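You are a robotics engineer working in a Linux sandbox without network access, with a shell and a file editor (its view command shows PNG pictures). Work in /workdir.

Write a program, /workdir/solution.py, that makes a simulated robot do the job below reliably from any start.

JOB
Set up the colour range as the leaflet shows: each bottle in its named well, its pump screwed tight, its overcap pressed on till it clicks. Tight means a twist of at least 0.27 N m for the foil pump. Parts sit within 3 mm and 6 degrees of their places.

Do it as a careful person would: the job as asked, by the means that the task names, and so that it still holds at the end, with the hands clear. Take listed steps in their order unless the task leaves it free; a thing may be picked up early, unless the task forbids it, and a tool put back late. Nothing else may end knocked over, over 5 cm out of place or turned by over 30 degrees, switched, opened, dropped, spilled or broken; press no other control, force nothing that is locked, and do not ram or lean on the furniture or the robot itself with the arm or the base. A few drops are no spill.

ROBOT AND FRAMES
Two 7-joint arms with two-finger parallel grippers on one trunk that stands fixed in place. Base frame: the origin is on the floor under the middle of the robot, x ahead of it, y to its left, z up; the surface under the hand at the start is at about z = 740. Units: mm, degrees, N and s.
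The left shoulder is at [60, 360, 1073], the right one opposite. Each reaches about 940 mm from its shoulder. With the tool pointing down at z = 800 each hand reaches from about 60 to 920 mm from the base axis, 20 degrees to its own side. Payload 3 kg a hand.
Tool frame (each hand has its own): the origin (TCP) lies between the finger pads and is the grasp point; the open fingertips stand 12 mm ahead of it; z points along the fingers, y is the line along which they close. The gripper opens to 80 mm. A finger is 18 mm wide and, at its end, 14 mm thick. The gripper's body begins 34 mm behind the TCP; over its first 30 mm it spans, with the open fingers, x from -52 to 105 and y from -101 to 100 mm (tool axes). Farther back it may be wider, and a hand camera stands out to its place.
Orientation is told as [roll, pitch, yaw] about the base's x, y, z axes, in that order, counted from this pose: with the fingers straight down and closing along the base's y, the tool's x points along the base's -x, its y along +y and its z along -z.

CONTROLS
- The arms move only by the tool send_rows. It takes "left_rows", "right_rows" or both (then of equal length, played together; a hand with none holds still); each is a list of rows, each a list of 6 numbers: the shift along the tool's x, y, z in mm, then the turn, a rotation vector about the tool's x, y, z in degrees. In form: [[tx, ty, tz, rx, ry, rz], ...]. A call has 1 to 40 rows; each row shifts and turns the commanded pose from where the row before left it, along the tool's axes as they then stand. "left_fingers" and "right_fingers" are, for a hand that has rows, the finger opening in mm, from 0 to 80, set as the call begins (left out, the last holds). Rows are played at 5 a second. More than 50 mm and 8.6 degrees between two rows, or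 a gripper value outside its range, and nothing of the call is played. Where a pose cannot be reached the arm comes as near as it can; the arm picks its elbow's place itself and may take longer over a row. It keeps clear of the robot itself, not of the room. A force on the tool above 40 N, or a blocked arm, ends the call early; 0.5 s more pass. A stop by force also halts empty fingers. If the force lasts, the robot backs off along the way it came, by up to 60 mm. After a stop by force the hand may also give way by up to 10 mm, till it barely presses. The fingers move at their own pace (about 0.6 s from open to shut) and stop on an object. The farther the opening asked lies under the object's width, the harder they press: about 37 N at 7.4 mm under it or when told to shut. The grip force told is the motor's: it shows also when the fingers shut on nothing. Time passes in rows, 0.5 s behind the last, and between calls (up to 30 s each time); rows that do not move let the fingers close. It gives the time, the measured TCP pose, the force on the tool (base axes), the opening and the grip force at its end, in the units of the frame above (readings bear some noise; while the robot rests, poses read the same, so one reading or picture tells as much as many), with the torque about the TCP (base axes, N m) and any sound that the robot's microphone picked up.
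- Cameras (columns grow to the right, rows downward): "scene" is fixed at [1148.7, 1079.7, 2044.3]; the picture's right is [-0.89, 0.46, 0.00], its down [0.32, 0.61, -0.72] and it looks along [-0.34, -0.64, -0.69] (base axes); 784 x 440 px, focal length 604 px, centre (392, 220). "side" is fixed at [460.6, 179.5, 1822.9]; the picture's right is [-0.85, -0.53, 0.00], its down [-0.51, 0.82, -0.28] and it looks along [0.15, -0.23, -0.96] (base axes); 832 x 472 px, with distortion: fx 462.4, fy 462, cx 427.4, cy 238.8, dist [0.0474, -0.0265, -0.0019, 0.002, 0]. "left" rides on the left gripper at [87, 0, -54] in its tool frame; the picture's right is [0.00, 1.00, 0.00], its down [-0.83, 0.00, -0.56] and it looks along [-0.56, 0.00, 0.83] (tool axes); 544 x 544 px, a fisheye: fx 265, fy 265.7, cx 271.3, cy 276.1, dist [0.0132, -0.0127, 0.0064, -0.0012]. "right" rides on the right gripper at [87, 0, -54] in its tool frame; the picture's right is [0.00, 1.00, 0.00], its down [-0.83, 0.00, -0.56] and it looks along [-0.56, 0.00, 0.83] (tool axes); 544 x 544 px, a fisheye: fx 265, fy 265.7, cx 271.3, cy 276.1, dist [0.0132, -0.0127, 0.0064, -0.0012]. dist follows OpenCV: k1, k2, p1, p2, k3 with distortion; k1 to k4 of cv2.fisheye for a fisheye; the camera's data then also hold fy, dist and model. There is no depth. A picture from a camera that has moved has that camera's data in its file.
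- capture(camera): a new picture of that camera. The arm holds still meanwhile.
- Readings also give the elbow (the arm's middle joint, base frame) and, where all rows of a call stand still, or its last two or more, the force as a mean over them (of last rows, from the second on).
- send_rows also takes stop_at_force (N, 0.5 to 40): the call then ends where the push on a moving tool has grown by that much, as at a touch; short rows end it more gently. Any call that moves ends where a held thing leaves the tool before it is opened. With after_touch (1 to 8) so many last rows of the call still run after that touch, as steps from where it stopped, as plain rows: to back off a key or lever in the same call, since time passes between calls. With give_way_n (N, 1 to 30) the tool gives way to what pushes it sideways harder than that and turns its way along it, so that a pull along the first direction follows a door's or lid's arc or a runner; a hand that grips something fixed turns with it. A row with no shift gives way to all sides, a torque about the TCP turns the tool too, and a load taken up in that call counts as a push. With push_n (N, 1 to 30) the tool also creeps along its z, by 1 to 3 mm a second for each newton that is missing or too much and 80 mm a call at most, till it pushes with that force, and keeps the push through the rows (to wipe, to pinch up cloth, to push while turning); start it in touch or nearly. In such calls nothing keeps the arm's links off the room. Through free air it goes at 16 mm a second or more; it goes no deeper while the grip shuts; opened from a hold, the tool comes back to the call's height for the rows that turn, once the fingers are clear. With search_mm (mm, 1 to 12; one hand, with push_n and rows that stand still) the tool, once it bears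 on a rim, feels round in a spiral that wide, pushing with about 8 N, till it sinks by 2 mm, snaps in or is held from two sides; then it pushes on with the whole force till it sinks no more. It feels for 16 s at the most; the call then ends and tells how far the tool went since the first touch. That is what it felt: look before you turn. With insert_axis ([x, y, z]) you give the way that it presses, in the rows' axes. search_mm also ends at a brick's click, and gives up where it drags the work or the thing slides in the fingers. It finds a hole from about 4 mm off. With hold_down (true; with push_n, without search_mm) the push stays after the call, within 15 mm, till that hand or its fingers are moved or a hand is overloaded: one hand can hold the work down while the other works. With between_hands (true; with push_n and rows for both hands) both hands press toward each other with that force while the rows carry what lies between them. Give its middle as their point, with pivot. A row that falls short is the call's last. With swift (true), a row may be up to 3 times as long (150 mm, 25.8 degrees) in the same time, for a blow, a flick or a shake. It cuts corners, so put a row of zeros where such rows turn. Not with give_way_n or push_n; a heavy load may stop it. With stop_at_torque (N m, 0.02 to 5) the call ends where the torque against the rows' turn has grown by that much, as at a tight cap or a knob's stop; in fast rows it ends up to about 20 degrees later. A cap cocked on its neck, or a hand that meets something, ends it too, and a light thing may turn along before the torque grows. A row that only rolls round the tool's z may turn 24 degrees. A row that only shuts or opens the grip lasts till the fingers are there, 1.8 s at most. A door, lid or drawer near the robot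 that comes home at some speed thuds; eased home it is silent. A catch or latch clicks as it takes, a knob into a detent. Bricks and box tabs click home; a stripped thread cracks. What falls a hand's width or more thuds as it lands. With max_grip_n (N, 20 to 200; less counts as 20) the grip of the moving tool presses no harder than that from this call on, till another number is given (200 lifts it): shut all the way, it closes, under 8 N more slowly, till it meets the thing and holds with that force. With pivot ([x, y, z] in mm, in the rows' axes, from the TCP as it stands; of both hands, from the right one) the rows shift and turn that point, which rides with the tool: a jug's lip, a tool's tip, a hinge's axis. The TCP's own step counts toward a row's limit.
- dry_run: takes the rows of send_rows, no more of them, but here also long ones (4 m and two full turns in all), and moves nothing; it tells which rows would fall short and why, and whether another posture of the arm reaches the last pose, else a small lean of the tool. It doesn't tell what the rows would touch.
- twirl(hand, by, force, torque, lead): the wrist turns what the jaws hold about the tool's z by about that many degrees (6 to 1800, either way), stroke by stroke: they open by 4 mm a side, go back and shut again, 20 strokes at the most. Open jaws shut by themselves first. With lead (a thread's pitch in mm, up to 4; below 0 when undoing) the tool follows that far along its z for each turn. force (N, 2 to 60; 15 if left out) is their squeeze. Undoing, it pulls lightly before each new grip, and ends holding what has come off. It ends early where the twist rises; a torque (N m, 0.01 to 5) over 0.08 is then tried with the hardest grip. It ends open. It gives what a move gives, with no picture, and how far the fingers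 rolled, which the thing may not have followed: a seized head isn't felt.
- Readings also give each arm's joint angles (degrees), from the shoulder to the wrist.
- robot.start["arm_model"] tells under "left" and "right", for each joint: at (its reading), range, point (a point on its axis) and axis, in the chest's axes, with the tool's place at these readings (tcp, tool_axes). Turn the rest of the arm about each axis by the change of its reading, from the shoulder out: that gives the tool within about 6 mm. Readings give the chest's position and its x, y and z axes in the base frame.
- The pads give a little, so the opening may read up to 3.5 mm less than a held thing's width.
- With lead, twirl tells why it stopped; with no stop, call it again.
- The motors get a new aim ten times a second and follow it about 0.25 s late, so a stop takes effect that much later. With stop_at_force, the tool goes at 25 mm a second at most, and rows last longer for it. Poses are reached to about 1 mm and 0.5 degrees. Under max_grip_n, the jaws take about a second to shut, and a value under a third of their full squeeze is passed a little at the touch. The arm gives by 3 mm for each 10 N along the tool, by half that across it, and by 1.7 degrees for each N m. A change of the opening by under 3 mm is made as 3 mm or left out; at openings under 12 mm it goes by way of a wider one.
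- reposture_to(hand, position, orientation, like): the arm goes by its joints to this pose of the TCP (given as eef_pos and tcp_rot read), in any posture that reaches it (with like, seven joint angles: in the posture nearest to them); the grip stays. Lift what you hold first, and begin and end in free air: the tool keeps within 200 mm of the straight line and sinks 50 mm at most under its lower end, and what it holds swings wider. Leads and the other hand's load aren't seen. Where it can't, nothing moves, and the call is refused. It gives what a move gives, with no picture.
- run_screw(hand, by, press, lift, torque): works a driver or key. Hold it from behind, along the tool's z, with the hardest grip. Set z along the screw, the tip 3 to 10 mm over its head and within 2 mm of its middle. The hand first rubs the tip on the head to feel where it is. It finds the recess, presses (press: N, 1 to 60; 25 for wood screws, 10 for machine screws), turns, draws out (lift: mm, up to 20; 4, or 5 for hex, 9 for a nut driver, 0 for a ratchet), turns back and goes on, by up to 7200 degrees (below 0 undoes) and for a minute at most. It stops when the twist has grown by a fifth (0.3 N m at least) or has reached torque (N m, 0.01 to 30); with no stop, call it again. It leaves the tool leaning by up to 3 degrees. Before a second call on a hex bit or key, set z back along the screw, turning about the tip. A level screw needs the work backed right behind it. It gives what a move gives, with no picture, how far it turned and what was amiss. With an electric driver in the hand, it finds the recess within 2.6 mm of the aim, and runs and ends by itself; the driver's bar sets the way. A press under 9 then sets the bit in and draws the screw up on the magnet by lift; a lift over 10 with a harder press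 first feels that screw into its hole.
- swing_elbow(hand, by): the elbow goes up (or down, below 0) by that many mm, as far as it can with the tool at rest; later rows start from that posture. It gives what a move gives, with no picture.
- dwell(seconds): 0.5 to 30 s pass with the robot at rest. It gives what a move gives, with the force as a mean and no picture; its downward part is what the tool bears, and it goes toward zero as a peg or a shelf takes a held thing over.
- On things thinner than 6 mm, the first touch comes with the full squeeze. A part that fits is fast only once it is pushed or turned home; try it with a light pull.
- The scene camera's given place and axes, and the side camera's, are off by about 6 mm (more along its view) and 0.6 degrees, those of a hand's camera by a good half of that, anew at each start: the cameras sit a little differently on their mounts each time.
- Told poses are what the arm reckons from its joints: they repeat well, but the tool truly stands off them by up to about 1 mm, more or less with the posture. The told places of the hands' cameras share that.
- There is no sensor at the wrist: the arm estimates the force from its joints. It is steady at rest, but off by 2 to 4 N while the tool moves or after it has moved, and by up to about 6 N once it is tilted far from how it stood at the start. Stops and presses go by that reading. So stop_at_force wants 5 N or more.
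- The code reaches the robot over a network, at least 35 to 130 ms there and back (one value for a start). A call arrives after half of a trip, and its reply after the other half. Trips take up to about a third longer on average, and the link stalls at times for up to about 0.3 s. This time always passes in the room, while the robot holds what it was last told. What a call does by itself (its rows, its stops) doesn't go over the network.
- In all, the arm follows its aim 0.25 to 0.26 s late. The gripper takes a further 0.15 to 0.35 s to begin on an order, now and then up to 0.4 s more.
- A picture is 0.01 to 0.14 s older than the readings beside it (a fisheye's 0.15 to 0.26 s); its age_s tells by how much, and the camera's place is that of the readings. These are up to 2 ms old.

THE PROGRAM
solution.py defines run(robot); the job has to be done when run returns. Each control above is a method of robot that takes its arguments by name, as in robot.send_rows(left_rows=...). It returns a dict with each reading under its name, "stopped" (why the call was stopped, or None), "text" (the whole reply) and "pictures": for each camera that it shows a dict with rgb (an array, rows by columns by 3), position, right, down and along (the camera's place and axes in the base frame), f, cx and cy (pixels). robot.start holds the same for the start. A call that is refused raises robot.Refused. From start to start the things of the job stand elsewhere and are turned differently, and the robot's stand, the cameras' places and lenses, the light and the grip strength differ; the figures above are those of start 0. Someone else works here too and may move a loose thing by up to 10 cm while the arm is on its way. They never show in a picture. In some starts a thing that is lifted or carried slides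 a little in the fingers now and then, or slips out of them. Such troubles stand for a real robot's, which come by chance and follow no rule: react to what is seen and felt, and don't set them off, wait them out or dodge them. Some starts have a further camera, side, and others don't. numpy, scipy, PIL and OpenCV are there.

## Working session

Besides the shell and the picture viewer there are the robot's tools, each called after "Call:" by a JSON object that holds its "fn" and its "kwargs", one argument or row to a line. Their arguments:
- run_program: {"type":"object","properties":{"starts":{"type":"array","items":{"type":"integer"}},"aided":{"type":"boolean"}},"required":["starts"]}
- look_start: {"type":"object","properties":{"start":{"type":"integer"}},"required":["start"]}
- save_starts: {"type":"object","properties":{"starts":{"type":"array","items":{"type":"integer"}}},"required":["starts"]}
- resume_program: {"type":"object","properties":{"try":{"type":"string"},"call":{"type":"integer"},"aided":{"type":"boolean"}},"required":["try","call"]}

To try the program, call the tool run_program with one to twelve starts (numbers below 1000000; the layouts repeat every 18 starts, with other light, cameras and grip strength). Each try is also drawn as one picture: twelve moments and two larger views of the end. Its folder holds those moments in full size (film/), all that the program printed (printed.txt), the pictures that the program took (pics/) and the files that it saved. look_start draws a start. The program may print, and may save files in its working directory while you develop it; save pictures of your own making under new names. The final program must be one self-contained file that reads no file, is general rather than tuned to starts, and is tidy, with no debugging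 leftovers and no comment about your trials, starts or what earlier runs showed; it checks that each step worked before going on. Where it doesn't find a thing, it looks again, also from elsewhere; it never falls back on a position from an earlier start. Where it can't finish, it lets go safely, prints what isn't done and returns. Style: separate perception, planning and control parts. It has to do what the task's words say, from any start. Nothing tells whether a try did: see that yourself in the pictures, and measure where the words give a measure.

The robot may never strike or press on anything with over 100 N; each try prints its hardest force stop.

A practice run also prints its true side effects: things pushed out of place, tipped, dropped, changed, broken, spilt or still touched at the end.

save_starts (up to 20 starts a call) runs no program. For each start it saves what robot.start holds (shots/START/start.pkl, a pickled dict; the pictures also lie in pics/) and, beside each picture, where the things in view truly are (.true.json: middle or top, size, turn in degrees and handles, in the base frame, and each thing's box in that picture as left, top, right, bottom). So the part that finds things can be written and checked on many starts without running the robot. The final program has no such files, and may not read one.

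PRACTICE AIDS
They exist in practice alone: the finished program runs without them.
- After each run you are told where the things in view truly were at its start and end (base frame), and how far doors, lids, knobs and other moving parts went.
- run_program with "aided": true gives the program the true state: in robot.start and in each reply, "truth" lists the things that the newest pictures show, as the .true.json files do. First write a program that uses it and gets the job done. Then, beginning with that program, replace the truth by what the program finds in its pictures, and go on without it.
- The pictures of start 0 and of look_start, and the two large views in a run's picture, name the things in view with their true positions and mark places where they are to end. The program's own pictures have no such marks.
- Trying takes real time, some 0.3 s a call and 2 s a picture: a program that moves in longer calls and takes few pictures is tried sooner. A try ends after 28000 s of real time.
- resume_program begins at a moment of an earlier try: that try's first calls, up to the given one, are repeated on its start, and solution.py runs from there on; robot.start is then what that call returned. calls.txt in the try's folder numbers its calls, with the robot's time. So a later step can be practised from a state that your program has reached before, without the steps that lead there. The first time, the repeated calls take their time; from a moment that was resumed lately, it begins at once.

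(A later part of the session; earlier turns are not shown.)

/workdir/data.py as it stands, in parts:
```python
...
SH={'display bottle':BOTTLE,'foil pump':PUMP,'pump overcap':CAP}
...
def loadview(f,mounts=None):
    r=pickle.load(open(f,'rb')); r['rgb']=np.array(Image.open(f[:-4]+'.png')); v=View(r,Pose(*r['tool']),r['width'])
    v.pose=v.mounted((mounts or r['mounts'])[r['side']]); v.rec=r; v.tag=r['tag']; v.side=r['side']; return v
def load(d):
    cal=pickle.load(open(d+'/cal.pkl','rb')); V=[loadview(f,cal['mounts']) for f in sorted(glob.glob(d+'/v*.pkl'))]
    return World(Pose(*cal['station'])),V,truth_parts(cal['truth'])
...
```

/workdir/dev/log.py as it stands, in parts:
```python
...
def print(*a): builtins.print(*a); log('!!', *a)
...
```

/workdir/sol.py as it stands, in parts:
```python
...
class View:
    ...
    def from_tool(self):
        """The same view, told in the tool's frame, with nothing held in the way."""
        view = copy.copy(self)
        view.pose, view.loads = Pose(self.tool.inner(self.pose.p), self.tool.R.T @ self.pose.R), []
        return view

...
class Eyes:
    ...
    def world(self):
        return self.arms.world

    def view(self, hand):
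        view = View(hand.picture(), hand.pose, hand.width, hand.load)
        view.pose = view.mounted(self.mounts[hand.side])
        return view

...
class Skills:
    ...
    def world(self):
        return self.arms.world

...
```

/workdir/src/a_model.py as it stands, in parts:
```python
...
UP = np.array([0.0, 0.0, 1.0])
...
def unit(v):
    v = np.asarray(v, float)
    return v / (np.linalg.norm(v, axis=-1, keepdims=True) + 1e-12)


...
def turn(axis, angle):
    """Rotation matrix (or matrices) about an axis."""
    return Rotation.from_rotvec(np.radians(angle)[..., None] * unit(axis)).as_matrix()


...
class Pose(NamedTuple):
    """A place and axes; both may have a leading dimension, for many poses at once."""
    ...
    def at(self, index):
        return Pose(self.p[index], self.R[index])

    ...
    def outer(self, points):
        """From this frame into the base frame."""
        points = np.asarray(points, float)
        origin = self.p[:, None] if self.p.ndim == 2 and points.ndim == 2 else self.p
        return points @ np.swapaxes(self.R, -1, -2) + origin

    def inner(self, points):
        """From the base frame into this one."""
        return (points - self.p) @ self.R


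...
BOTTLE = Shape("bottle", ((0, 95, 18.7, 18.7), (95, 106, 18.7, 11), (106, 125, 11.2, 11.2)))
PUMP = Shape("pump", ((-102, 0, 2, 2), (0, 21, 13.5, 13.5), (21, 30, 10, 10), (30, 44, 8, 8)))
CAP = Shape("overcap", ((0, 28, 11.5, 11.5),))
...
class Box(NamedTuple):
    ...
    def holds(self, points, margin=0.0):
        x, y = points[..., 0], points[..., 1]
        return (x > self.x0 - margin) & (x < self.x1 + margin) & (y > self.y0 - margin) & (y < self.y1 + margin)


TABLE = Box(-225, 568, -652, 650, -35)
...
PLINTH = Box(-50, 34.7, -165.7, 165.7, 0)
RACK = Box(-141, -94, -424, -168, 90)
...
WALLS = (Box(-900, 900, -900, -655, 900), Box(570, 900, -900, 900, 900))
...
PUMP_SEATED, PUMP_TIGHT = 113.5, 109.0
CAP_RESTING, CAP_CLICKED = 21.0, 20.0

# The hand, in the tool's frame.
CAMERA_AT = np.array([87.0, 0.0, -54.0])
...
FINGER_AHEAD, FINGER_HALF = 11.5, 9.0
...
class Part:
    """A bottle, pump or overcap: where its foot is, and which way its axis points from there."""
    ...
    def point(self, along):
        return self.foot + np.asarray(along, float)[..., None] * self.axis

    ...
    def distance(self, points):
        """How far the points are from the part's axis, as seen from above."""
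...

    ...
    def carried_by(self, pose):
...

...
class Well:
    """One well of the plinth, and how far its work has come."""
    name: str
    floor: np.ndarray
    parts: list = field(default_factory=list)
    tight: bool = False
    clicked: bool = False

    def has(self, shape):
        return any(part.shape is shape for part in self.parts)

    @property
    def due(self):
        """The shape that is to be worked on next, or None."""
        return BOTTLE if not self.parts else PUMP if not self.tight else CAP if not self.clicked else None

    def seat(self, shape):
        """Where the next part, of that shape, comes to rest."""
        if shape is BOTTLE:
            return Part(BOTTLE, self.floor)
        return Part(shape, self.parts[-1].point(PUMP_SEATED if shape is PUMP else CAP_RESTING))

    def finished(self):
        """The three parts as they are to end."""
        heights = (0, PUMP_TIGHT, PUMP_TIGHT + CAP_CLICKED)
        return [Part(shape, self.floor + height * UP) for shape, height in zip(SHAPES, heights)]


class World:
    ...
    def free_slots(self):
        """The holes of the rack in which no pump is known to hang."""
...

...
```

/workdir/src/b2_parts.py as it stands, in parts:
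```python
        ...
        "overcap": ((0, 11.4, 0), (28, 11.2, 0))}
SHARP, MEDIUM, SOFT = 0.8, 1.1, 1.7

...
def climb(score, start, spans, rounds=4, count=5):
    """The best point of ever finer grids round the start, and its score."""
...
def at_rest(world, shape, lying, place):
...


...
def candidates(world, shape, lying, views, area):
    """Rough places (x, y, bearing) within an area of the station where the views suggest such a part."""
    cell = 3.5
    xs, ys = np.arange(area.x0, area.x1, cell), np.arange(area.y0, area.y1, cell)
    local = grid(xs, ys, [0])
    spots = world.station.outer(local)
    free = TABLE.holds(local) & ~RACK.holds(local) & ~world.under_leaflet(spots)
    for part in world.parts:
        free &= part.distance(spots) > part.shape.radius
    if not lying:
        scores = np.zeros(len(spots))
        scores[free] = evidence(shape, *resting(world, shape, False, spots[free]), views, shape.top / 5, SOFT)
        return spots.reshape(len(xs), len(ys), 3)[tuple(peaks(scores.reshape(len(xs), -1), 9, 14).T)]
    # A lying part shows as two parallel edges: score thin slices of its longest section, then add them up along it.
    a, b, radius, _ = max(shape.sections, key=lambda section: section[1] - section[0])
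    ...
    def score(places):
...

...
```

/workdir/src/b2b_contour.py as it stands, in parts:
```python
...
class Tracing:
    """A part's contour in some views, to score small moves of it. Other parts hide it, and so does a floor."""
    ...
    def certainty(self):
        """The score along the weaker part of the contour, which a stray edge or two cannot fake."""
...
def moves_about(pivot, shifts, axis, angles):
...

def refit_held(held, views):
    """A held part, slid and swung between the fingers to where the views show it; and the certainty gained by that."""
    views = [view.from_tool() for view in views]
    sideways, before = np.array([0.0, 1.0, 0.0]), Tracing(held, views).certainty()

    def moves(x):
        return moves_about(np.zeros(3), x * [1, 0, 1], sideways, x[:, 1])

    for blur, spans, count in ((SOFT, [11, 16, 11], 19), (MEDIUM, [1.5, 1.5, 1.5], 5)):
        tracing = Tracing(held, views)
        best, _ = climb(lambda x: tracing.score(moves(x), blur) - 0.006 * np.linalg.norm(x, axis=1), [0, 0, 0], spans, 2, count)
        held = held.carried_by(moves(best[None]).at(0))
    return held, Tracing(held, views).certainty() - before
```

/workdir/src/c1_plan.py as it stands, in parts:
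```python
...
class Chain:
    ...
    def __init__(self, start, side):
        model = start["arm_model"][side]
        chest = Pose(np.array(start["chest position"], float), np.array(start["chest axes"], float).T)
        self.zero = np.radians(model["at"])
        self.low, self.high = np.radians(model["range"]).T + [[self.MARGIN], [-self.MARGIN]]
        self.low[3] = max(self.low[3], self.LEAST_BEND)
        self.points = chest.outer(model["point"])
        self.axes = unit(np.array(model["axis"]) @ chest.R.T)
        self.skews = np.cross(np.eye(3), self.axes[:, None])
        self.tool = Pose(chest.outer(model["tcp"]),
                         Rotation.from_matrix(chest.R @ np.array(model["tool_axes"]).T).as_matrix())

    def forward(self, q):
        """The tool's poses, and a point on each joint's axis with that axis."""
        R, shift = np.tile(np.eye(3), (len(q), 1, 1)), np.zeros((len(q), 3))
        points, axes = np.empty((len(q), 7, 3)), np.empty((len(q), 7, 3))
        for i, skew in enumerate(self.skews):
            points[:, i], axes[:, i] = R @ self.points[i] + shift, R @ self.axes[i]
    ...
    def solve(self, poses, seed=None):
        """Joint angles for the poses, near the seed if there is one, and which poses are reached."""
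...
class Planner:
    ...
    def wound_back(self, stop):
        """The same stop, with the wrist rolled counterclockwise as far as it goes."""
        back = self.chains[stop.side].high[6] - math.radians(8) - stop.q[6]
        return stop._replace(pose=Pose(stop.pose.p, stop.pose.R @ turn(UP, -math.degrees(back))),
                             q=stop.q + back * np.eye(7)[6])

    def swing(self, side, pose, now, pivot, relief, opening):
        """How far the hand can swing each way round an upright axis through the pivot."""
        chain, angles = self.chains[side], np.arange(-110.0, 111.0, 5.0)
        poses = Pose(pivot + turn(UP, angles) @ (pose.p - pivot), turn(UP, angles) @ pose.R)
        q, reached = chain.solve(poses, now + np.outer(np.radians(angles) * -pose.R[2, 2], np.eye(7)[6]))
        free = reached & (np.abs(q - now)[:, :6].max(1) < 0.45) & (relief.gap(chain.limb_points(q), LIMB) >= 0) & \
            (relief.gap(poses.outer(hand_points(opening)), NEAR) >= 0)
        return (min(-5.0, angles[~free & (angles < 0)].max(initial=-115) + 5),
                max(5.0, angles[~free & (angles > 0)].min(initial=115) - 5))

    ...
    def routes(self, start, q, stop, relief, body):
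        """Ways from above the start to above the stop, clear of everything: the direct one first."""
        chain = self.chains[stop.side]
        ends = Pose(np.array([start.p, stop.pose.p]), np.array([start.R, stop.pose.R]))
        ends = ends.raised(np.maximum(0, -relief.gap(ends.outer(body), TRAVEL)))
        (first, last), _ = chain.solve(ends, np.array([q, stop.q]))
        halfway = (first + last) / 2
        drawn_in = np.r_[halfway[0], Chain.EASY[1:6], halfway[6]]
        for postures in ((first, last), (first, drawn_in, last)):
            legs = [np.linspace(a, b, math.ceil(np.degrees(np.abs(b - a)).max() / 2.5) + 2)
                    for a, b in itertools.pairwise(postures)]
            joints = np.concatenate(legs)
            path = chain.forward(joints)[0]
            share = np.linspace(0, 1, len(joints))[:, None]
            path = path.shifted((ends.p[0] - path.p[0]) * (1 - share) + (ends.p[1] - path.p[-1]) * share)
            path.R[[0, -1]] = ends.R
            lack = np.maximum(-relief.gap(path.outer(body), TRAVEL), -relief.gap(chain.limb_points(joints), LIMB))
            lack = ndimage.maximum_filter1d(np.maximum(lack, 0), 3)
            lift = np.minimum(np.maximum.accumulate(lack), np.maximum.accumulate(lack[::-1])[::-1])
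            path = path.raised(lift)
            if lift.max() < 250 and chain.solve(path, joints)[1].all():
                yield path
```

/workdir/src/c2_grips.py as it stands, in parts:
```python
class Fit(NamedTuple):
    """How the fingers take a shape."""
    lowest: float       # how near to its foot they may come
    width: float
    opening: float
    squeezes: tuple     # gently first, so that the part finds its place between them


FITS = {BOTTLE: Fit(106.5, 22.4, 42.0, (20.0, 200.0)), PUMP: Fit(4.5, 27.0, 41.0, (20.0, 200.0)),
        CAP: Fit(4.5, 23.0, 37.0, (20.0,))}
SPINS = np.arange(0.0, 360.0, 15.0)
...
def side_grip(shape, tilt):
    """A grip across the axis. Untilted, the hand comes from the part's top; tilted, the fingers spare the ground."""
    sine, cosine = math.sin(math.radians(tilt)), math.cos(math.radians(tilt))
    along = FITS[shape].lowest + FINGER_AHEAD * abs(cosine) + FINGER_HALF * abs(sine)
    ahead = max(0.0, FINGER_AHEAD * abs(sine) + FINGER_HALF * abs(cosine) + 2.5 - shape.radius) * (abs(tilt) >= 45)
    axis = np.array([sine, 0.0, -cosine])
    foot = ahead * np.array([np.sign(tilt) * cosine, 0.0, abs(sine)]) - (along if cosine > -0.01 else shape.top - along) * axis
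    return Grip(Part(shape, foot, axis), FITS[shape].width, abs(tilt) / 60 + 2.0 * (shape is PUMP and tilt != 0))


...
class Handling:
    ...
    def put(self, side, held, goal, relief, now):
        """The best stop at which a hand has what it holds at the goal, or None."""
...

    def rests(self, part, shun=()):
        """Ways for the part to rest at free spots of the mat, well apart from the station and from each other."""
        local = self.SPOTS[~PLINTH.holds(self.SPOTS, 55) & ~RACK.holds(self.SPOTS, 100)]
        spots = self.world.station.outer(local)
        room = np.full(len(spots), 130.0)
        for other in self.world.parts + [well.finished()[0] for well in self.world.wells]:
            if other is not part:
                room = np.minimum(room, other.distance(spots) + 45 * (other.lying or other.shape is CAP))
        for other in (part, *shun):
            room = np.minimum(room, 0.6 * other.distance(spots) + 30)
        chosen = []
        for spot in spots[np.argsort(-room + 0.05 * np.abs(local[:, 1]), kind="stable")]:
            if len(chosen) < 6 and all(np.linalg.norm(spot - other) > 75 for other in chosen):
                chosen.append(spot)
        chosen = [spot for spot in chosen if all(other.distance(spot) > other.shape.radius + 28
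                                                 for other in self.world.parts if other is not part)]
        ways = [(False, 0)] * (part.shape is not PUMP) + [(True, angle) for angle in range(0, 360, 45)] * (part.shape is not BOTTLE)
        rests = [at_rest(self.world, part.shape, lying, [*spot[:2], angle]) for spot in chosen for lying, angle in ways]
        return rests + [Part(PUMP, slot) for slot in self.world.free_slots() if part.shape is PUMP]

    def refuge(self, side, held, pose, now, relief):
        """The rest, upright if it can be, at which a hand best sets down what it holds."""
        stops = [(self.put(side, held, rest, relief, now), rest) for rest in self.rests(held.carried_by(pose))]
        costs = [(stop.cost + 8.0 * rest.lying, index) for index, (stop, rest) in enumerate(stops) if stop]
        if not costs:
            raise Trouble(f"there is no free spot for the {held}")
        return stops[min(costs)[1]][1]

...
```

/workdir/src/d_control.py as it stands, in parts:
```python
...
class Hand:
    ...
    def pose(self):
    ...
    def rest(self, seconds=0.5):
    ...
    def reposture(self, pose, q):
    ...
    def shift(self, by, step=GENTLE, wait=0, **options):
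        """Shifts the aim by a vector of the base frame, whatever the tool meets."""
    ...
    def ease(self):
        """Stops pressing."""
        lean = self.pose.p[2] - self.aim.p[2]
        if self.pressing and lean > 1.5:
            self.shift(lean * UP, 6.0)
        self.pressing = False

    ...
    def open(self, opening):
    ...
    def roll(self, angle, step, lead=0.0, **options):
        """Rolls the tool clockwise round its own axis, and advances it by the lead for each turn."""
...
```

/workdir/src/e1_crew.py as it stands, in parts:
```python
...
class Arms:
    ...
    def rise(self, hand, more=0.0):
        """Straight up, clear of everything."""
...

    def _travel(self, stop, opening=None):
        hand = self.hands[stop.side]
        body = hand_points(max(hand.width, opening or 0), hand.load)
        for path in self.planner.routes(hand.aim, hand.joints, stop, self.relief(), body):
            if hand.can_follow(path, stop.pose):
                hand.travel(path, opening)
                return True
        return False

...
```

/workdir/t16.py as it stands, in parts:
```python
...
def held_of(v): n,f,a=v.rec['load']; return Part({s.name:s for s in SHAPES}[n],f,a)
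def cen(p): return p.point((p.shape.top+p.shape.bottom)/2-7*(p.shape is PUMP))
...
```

```bash
cd /workdir && cp -r src src_v2 && python - <<'E'
import re
def sub(f,a,b,n=1):
    s=open(f).read(); assert s.count(a)>=1,(f,a); assert n!=1 or s.count(a)==1,(f,a,s.count(a)); open(f,'w').write(s.replace(a,b))
# model
sub('src/a_model.py',"    tight: bool = False\n","    turned: float = 0.0     # how far its pump has been screwed down\n    tight: bool = False\n")
sub('src/a_model.py',"CAP_RESTING, CAP_CLICKED = 21.0, 20.0\n","CAP_RESTING, CAP_CLICKED = 21.0, 20.0\nTHREAD_LEAD, THREAD_TURN = 3.0, 540.0\n")
sub('src/b2_parts.py',"SHARP, MEDIUM, SOFT = 0.8, 1.1, 1.7","MEDIUM, SOFT = 1.1, 1.7     # how much the pictures are blurred, in pixels")
sub('src/b2_parts.py',"free = TABLE.holds(local) &","free = TABLE.holds(local) & ~WALLS[0].holds(local, 35) &")
# planner
sub('src/c1_plan.py',"""                         Rotation.from_matrix(chest.R @ np.array(model["tool_axes"]).T).as_matrix())
""","""                         Rotation.from_matrix(chest.R @ np.array(model["tool_axes"]).T).as_matrix())
        self.roll = np.sign(self.axes[6] @ self.tool.R[:, 2]) * np.radians(np.eye(7)[6])    # of one degree, clockwise

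    def room(self, q):
        \"\"\"How many degrees the tool can still roll counterclockwise, and how many clockwise.\"\"\"
        return np.sort((np.array([self.low[6], self.high[6]]) - q[6]) / self.roll[6]) * [-1, 1]
""")
sub('src/c1_plan.py',"""        back = self.chains[stop.side].high[6] - math.radians(8) - stop.q[6]
        return stop._replace(pose=Pose(stop.pose.p, stop.pose.R @ turn(UP, -math.degrees(back))),
                             q=stop.q + back * np.eye(7)[6])
""","""        chain = self.chains[stop.side]
        back = chain.room(stop.q)[0] - 10
        return stop._replace(pose=Pose(stop.pose.p, stop.pose.R @ turn(UP, -back)), q=stop.q - back * chain.roll)

    def elbow_up(self, side, pose, now):
        \"\"\"If the elbow has strayed far to one side, the posture in which it is up again at the same pose.\"\"\"
        seed = np.r_[now[0] + now[2], now[1], 0.0, now[3:]]
        (q,), (reached,) = self.chains[side].solve(Pose(pose.p[None], pose.R[None]), seed)
        return q if reached and abs(now[2]) - abs(q[2]) > math.radians(30) else None
""")
sub('src/c1_plan.py',"now + np.outer(np.radians(angles) * -pose.R[2, 2], np.eye(7)[6]))","now + np.outer(angles * pose.R[2, 2], chain.roll))")
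# grips
sub('src/c2_grips.py',"    lowest: float       # how near to its foot they may come\n","    height: float       # of the tool over its foot, in an untilted grip\n    lowest: float       # how near to its foot they may come\n")
sub('src/c2_grips.py',"""FITS = {BOTTLE: Fit(106.5, 22.4, 42.0, (20.0, 200.0)), PUMP: Fit(4.5, 27.0, 41.0, (20.0, 200.0)),
        CAP: Fit(4.5, 23.0, 37.0, (20.0,))}""","""FITS = {BOTTLE: Fit(118.0, 106.5, 22.4, 42.0, (20.0, 200.0)), PUMP: Fit(18.0, 4.5, 27.0, 41.0, (20.0, 200.0)),
        CAP: Fit(16.0, 4.5, 23.0, 37.0, (20.0,))}""")
sub('src/c2_grips.py',"    along = FITS[shape].lowest + FINGER_AHEAD * abs(cosine) + FINGER_HALF * abs(sine)\n","    along = FITS[shape].lowest + FINGER_AHEAD * abs(cosine) + FINGER_HALF * abs(sine) if tilt else FITS[shape].height\n")
s=open('src/c2_grips.py').read()
a=s.index("    def rests(self"); b=s.index("    def refuge(")
s=s[:a]+'''    def free_spots(self, part, shun):
        """A few spots of the mat, as far from the other parts and from each other as can be."""
        local = self.SPOTS[~PLINTH.holds(self.SPOTS, 55) & ~RACK.holds(self.SPOTS, 100)]
        spots = self.world.station.outer(local)
        room = np.minimum(130, 0.6 * part.distance(spots) + 30)
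        free = np.ones(len(spots), bool)
        for other in self.world.parts + [well.finished()[0] for well in self.world.wells]:
            if other is not part:
                room = np.minimum(room, other.distance(spots) + 45 * (other.lying or other.shape is CAP))
                free &= other.distance(spots) > (170 if other in shun else other.shape.radius + 28)
        chosen = []
        for spot in spots[free][np.argsort((0.05 * np.abs(local[:, 1]) - room)[free], kind="stable")]:
            if len(chosen) < 6 and all(np.linalg.norm(spot - other) > 75 for other in chosen):
                chosen.append(spot)
        return chosen

    def rests(self, part, shun=()):
        """Ways for the part to rest on the mat, or in the rack."""
        ways = [(False, 0)] * (part.shape is not PUMP and part.oriented)
        ways += [(True, angle) for angle in range(0, 360, 45)] * (part.shape is not BOTTLE)
        rests = [at_rest(self.world, part.shape, lying, [*spot[:2], angle])
                 for spot in self.free_spots(part, shun) for lying, angle in ways]
        return rests + [Part(PUMP, slot) for slot in self.world.free_slots() if part.shape is PUMP]

'''+s[b:]
s=s.replace('''        stops = [(self.put(side, held, rest, relief, now), rest) for rest in self.rests(held.carried_by(pose))]
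''','''        rests = self.rests(held.carried_by(pose))
        rests += [Part(CAP, rest.point(CAP.top), -UP) for rest in rests if rest.shape is CAP and not rest.lying]
        stops = [(self.put(side, held, rest, relief, now), rest) for rest in rests]
''').replace("stop.cost + 8.0 * rest.lying, index","stop.cost + 8.0 * (1 - rest.axis[2]), index")
open('src/c2_grips.py','w').write(s)
# control
sub('src/d_control.py','''        lean = self.pose.p[2] - self.aim.p[2]
        if self.pressing and lean > 1.5:
            self.shift(lean * UP, 6.0)
''','''        lean = self.pose.p - self.aim.p
        if self.pressing and lean[2] > 1.5:
            self.shift(lean, 6.0)
''')
# crew
sub('src/e1_crew.py','''    def _travel(self, stop, opening=None):
        hand = self.hands[stop.side]
''','''    def straighten(self, hand):
        """Brings an elbow that has strayed sideways up again, so that it keeps off the walls."""
        if self.planner.elbow_up(hand.side, hand.pose, hand.joints) is not None:
            self.rise(hand, 40)
            q = self.planner.elbow_up(hand.side, hand.pose, hand.joints)
            if q is not None:
                hand.reposture(hand.pose, q)

    def _travel(self, stop, opening=None):
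        hand = self.hands[stop.side]
        self.straighten(hand)
''')
# perception of slides
s=open('src/b2b_contour.py').read()
a=s.index("def refit_held")
s=s[:a]+'''def refit_held(held, views):
    """A held part, slid and swung between the fingers to where the views show it; and the certainty gained by that.

    It is taken to slide downward rather than sideways.
    """
    closing = np.array([0.0, 1.0, 0.0])
    down = unit(-views[-1].tool.R[2] * [1, 0, 1])
    views = [view.from_tool() for view in views]
    before = Tracing(held, views).certainty()

    def moves(x):
        return moves_about(np.zeros(3), x[:, :2] @ [down, np.cross(closing, down)], closing, x[:, 2])

    for blur, spans, count in ((SOFT, [13, 9, 16], 19), (MEDIUM, [1.5, 1, 1.5], 5)):
        tracing = Tracing(held, views)
        best, _ = climb(lambda x: tracing.score(moves(x), blur) - np.abs(x) @ [0.003, 0.025, 0.006], [0, 0, 0], spans, 2, count)
        held = held.carried_by(moves(best[None]).at(0))
    return held, Tracing(held, views).certainty() - before
'''
open('src/b2b_contour.py','w').write(s)
E
python build.py && cat > t17.py <<'E'
from data import *
import sys
from t16 import held_of,cen
rng=np.random.default_rng(0)
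for d in sys.argv[1:]:
    last=-9
    for f in sorted(glob.glob(d+'/v*.pkl')):
        r=pickle.load(open(f,'rb')); n=int(f[-7:-4])
        if not r['load'] or n-last<2: continue
        last=n; v=loadview(f); h=held_of(v); w=h.carried_by(v.tool)
        T=[t for t in r['truth'] if SH.get(t['name']) is h.shape]; t=min(T,key=lambda t:np.linalg.norm(t['centre']-cen(w))); c=np.array(t['centre'],float)+[0,0,.4]
        down=unit(-v.tool.R[2]*[1,0,1]); side=np.cross([0,1,0],down)
        def err(p): e=cen(p)-v.tool.inner(c); return f"({e@down:4.1f},{e@side:4.1f})"
        ang=lambda p:np.degrees(np.arctan2(p.axis[0],-p.axis[2])); out=[]
        for dd,ss,aa in ((0,0,0),(3,0,0),(7,0,0),(0,3.5,0),(2,0,7)):
            m=moves_about(np.zeros(3),-(dd*down+ss*side)[None],np.array([0,1.,0]),np.array([float(aa)])).at(0); g,q=refit_held(h.carried_by(m),[v]); out.append(f"{err(g)}{ang(g)-ang(h):5.1f} g{q:.2f}")
        print(d[-1],n,r['side'][0],h.shape.name[:4],'%3.0f'%ang(h),err(h),'|',' | '.join(out),flush=True)
E
python t17.py runs/028_start7 runs/028_start0 runs/028_start4
```

```text
2120 lines
7 23 r bott  -0 (-0.4, 0.2) | ( 0.4,-0.6)  0.0 g0.05 | ( 0.1,-0.7)  0.4 g0.26 | ( 0.6,-0.9)  0.0 g0.31 | ( 2.2,-2.4) -1.0 g0.27 | ( 0.5,-1.0)  0.1 g0.46
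7 28 l bott  -0 ( 0.6, 0.5) | ( 0.6, 0.5)  0.0 g0.00 | ( 0.5, 0.5)  0.0 g0.17 | ( 0.4, 0.5)  0.0 g0.17 | ( 2.1,-0.8) -1.4 g0.23 | ( 0.1, 1.2)  0.1 g0.37
7 33 r bott -15 ( 0.9,-0.8) | ( 1.3,-3.4)  2.3 g0.04 | ( 1.6,-1.9)  0.4 g0.15 | ( 1.1,-1.5)  0.8 g0.16 | ( 2.4,-3.7) -0.6 g0.08 | ( 1.0,-3.0)  2.2 g0.20
7 38 r bott   0 ( 0.3,-0.7) | (-0.5,-1.0)  0.3 g0.04 | (-0.3,-1.0)  0.3 g0.14 | (-0.1,-1.0)  0.3 g0.17 | ( 1.4,-3.2) -1.0 g0.12 | (-0.2,-0.8)  0.4 g0.24
7 43 l bott  -0 ( 0.4, 2.0) | (-5.0,-2.9)  5.1 g0.07 | (-4.3,-3.5)  6.0 g0.05 | (-5.4,-2.6)  5.3 g0.07 | (-1.3,-4.0)  2.5 g0.01 | (-4.4,-3.1)  5.7 g0.21
7 48 l pump   0 ( 0.4, 0.2) | ( 0.4,-0.3)  0.0 g0.03 | ( 0.3, 0.0)  0.0 g0.15 | ( 0.2, 0.1) -0.1 g0.21 | ( 2.3,-2.5) -0.8 g0.11 | (-0.1, 0.4)  0.1 g0.16
7 55 l pump   0 (-0.0, 0.6) | (-0.8,-1.2)  2.0 g0.01 | (-0.5,-0.4)  1.2 g0.11 | (-0.6,-0.6)  1.4 g0.15 | ( 2.5,-2.9)  0.0 g0.07 | (-0.6,-0.6)  1.3 g0.12
7 62 r pump  -0 ( 1.1,-1.2) | ( 0.4,-1.2)  0.0 g0.01 | ( 0.2,-1.2)  0.0 g0.09 | ( 0.3,-1.2)  0.0 g0.16 | ( 3.1,-3.8) -1.0 g0.11 | ( 0.5, 0.5) -1.7 g0.10
7 69 r pump  -0 ( 1.0,-0.2) | (-0.4,-0.8)  0.7 g0.05 | (-0.5,-1.2)  1.2 g0.07 | (-1.0,-2.1)  2.4 g0.14 | ( 2.4,-3.7)  0.0 g0.06 | ( 0.7, 3.6) -4.1 g0.04
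7 74 r pump  -0 ( 0.6,-0.8) | (-0.2,-0.8)  0.0 g0.03 | (-0.2,-0.6) -0.2 g0.07 | (-0.6,-1.5)  1.0 g0.17 | ( 2.0,-4.3)  0.0 g0.09 | (-0.7,-1.4)  1.0 g0.09
7 93 l over -45 ( 0.7, 0.5) | ( 1.3,-0.1)  2.3 g0.12 | ( 1.4, 0.4)  2.6 g0.24 | ( 1.4, 0.5)  3.1 g0.21 | ( 0.7,-3.0)  0.0 g0.00 | ( 1.4, 0.5)  2.6 g0.18
7 98 l over -45 (-3.2, 0.5) | ( 1.4, 0.4)  1.0 g0.23 | ( 2.2, 0.6) -4.9 g0.21 | ( 1.2, 0.4)  1.7 g0.24 | ( 1.0,-2.6)  0.7 g0.26 | ( 2.6, 1.1) -7.0 g0.20
7 100 l over -44 ( 2.6, 1.2) | ( 0.4, 1.2)  0.4 g0.04 | ( 0.4, 1.2)  0.4 g0.02 | ( 0.7, 1.2)  0.0 g0.11 | ( 0.7, 1.3)  0.3 g0.50 | ( 0.6, 1.2)  0.1 g0.30
7 174 r over -45 ( 0.3,-0.2) | ( 0.3,-0.5)  3.6 g0.05 | ( 0.3,-0.2)  3.2 g0.33 | ( 0.2,-0.1)  2.8 g0.32 | (-0.4,-3.8)  1.8 g0.02 | ( 0.2,-0.4)  3.0 g0.25
7 179 r over -45 ( 0.2, 0.5) | ( 0.4, 0.3)  2.6 g0.04 | ( 0.2, 0.3)  2.9 g0.23 | ( 0.2, 0.6)  2.8 g0.21 | (-0.1,-3.2)  2.0 g0.02 | ( 0.1, 0.6)  2.5 g0.17
7 184 l over  68 (-0.3,-0.6) | (-0.7,-0.3)  2.8 g0.21 | (-0.9,-0.4)  2.8 g0.15 | (-1.3,-0.5)  2.3 g0.33 | (-11.0,-4.0)  0.7 g0.29 | (-0.6,-0.2)  2.5 g0.28
0 31 r bott   0 ( 0.4,-0.3) | ( 0.4,-0.3)  0.0 g0.00 | ( 0.3,-0.3)  0.0 g0.18 | ( 0.2,-0.3)  0.0 g0.18 | ( 2.7,-2.6) -1.1 g0.15 | ( 0.3,-0.2)  0.1 g0.31
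0 35 l bott   0 ( 0.7,-1.1) | (-0.1,-0.6)  0.0 g0.01 | (-0.1,-0.7)  0.0 g0.13 | (-0.2,-0.7)  0.0 g0.19 | ( 2.0,-9.9)  5.3 g0.14 | ( 0.1,-0.8) -0.1 g0.27
0 39 r over   4 ( 0.7, 0.2) | ( 0.3, 0.5)  2.2 g0.06 | ( 0.2, 0.5) -0.1 g0.31 | ( 0.3, 0.5)  1.5 g0.42 | ( 2.5,-4.4)  0.4 g0.19 | ( 0.1, 0.6) -6.3 g0.32
0 47 l bott  15 ( 0.3,-1.1) | ( 0.3,-0.2) -0.4 g0.07 | ( 0.2,-0.2) -0.4 g0.20 | ( 0.1,-0.1) -0.4 g0.28 | ( 1.7,-1.2) -0.8 g0.36 | ( 0.6,-0.5) -0.5 g0.38
0 51 l bott  -0 ( 0.8,-0.2) | ( 0.4,-0.6)  0.0 g0.07 | ( 0.7,-0.9)  0.0 g0.20 | ( 0.2,-0.1)  0.0 g0.27 | ( 2.3,-2.3) -1.2 g0.18 | ( 0.3,-0.3)  0.1 g0.38
0 56 l bott -15 ( 0.6,-1.5) | (-0.0,-1.6)  0.0 g0.08 | (-0.3,-1.5)  0.0 g0.18 | (-0.2,-1.5)  0.0 g0.32 | ( 0.7,-3.2) -1.8 g0.15 | (-0.4,-1.4)  0.1 g0.35
0 61 l bott -15 (-0.1,-2.5) | (-0.1,-2.5)  0.0 g0.00 | (-0.2,-2.5)  0.0 g0.18 | ( 0.1,-2.5)  0.0 g0.20 | ( 0.4,-4.2) -1.8 g0.11 | (-0.3,-2.4)  0.1 g0.24
0 66 r bott -15 (-0.1, 0.5) | ( 0.3,-0.5)  1.0 g0.04 | ( 0.1,-0.4)  1.0 g0.16 | ( 0.1,-0.2)  0.8 g0.21 | ( 1.0,-2.4) -0.6 g0.05 | ( 0.2,-0.3)  1.1 g0.26
0 71 l bott -30 ( 0.5,-1.5) | (-0.3,-0.5) -1.0 g0.09 | (-0.3,-0.7) -0.8 g0.10 | (-0.3,-0.8) -0.8 g0.12 | ( 0.2,-2.1) -2.8 g0.11 | (-0.5,-0.5) -0.7 g0.27
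0 76 l pump -15 (-0.4,-2.3) | (-0.8,-3.5)  0.8 g0.04 | (-0.9,-4.3)  2.0 g0.15 | (-0.8,-3.5)  1.0 g0.21 | ( 0.3,-5.3)  0.0 g0.11 | (-0.9,-3.3)  1.1 g0.17
0 83 r pump  15 (-0.0, 0.6) | (-1.2,-0.1)  0.8 g0.03 | (-1.2,-0.1)  0.8 g0.04 | (-1.2,-0.2)  1.0 g0.08 | ( 3.3,-1.3) -1.8 g0.07 | ( 1.1, 7.1) -7.0 g0.02
0 90 r pump   0 ( 0.5, 0.3) | (-0.3, 0.3)  0.0 g0.02 | (-0.4,-0.3)  0.7 g0.07 | ( 0.1, 0.3) -0.2 g0.10 | ( 2.8,-1.9) -1.4 g0.06 | (-1.1, 5.9) -6.0 g0.03
0 227 l over -52 (-0.8, 0.0) | (-0.8, 0.0) -0.2 g0.00 | (-0.8, 0.0) -0.6 g0.23 | (-1.2,-1.2) -1.6 g0.32 | (-3.0,-4.0)  7.9 g0.18 | (-1.2,-1.2) -1.3 g0.24
0 229 l over -52 ( 0.1,-1.7) | (-1.7,-0.9)  5.7 g0.12 | (-2.0,-0.9)  6.1 g0.27 | (-2.2,-0.9)  6.7 g0.32 | (-1.4,-1.1)  5.5 g0.41 | (-1.6,-1.0)  5.2 g0.35
4 23 l bott  -0 ( 0.7,-0.5) | ( 0.7,-1.2)  0.0 g0.08 | ( 0.6,-1.0)  0.0 g0.24 | ( 0.9,-1.5)  0.0 g0.32 | ( 2.6,-2.8) -1.2 g0.22 | ( 0.2,-0.6)  0.1 g0.45
4 28 l bott  60 ( 1.2,-0.3) | (-1.1, 0.1) -1.0 g0.08 | (-1.1, 0.0) -1.0 g0.15 | (-1.6,-0.2) -0.8 g0.16 | (-0.9, 0.1) -1.0 g0.31 | (-1.3, 0.5) -1.3 g0.35
4 33 r bott  -0 (-0.1,-1.0) | (-0.1,-1.0)  0.0 g0.00 | ( 0.2,-1.0)  0.0 g0.09 | ( 0.1,-1.0)  0.0 g0.13 | ( 1.4,-2.7) -1.8 g0.10 | (-0.3,-0.8)  0.1 g0.19
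4 38 r bott  -0 ( 0.9, 0.2) | (-0.0,-3.8)  4.0 g0.08 | (-0.1,-3.5)  4.0 g0.16 | ( 0.4,-3.5)  3.6 g0.18 | ( 2.2,-4.7)  1.4 g0.11 | ( 0.3,-3.6)  3.7 g0.27
4 43 r bott  -0 ( 0.7,-0.8) | ( 0.0,-0.6)  0.0 g0.03 | (-0.5,-0.3)  0.0 g0.05 | (-0.5,-0.3)  0.0 g0.04 | ( 1.5,-2.6) -1.8 g0.07 | (-0.6,-0.2)  0.1 g0.13
4 48 l pump  -0 ( 0.4,-0.9) | ( 0.8,-1.7)  0.0 g0.02 | (-0.5,-2.9)  2.3 g0.12 | (-0.4,-2.6)  2.1 g0.19 | ( 2.3,-2.4) -1.6 g0.17 | (-1.0,-3.3)  3.0 g0.13
4 55 r pump  -0 ( 0.1,-0.2) | (-0.7,-1.9)  2.0 g0.01 | (-0.8,-1.3)  1.3 g0.08 | (-1.1,-1.9)  2.2 g0.16 | ( 2.4,-3.0) -0.7 g0.07 | (-1.8, 4.4) -5.0 g0.05
4 60 r pump   0 (-0.1, 0.6) | (-0.9,-1.0)  1.8 g0.02 | (-1.0,-1.1)  2.0 g0.11 | (-0.5, 0.4)  0.2 g0.15 | ( 1.6,-3.0)  0.1 g0.03 | (-0.6, 0.7)  0.1 g0.14
4 65 r pump   0 ( 0.5, 0.1) | (-1.0,-3.2)  3.6 g0.10 | (-1.1,-1.8)  2.1 g0.06 | (-7.3,-10.7) 13.8 g0.17 | ( 1.9,-3.4)  0.0 g0.06 | (-1.5,-2.7)  3.4 g0.12
4 72 r pump   0 (-0.1,-0.1) | (-0.9,-0.5)  0.4 g0.05 | (-1.0,-1.1)  1.2 g0.08 | (-0.9,-0.7)  0.6 g0.14 | ( 1.3,-3.0)  0.0 g0.09 | (-1.1, 0.0)  0.1 g0.10
4 74 r pump   0 (-0.1,-0.7) | (-0.8, 0.3) -1.2 g0.05 | (-1.3,-1.3)  0.6 g0.09 | (-1.3,-1.5)  1.0 g0.19 | ( 1.3,-4.2)  0.0 g0.08 | (-1.4,-1.6)  1.3 g0.07
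4 144 l over -52 ( 0.4,-0.3) | (-0.7,-1.3) -0.4 g0.15 | (-0.9,-1.8) -0.4 g0.23 | ( 0.4, 0.4)  6.2 g0.30 | (-1.0,-3.8)  0.0 g0.20 | ( 0.2,-0.3)  5.0 g0.17
4 146 l over -53 ( 3.6,-1.8) | ( 2.0,-1.1)  0.1 g0.13 | ( 0.7,-0.9)  0.4 g0.28 | (-2.5, 0.2)  6.2 g0.48 | ( 1.8,-1.1)  0.0 g0.43 | ( 1.5,-1.1)  0.3 g0.26
```

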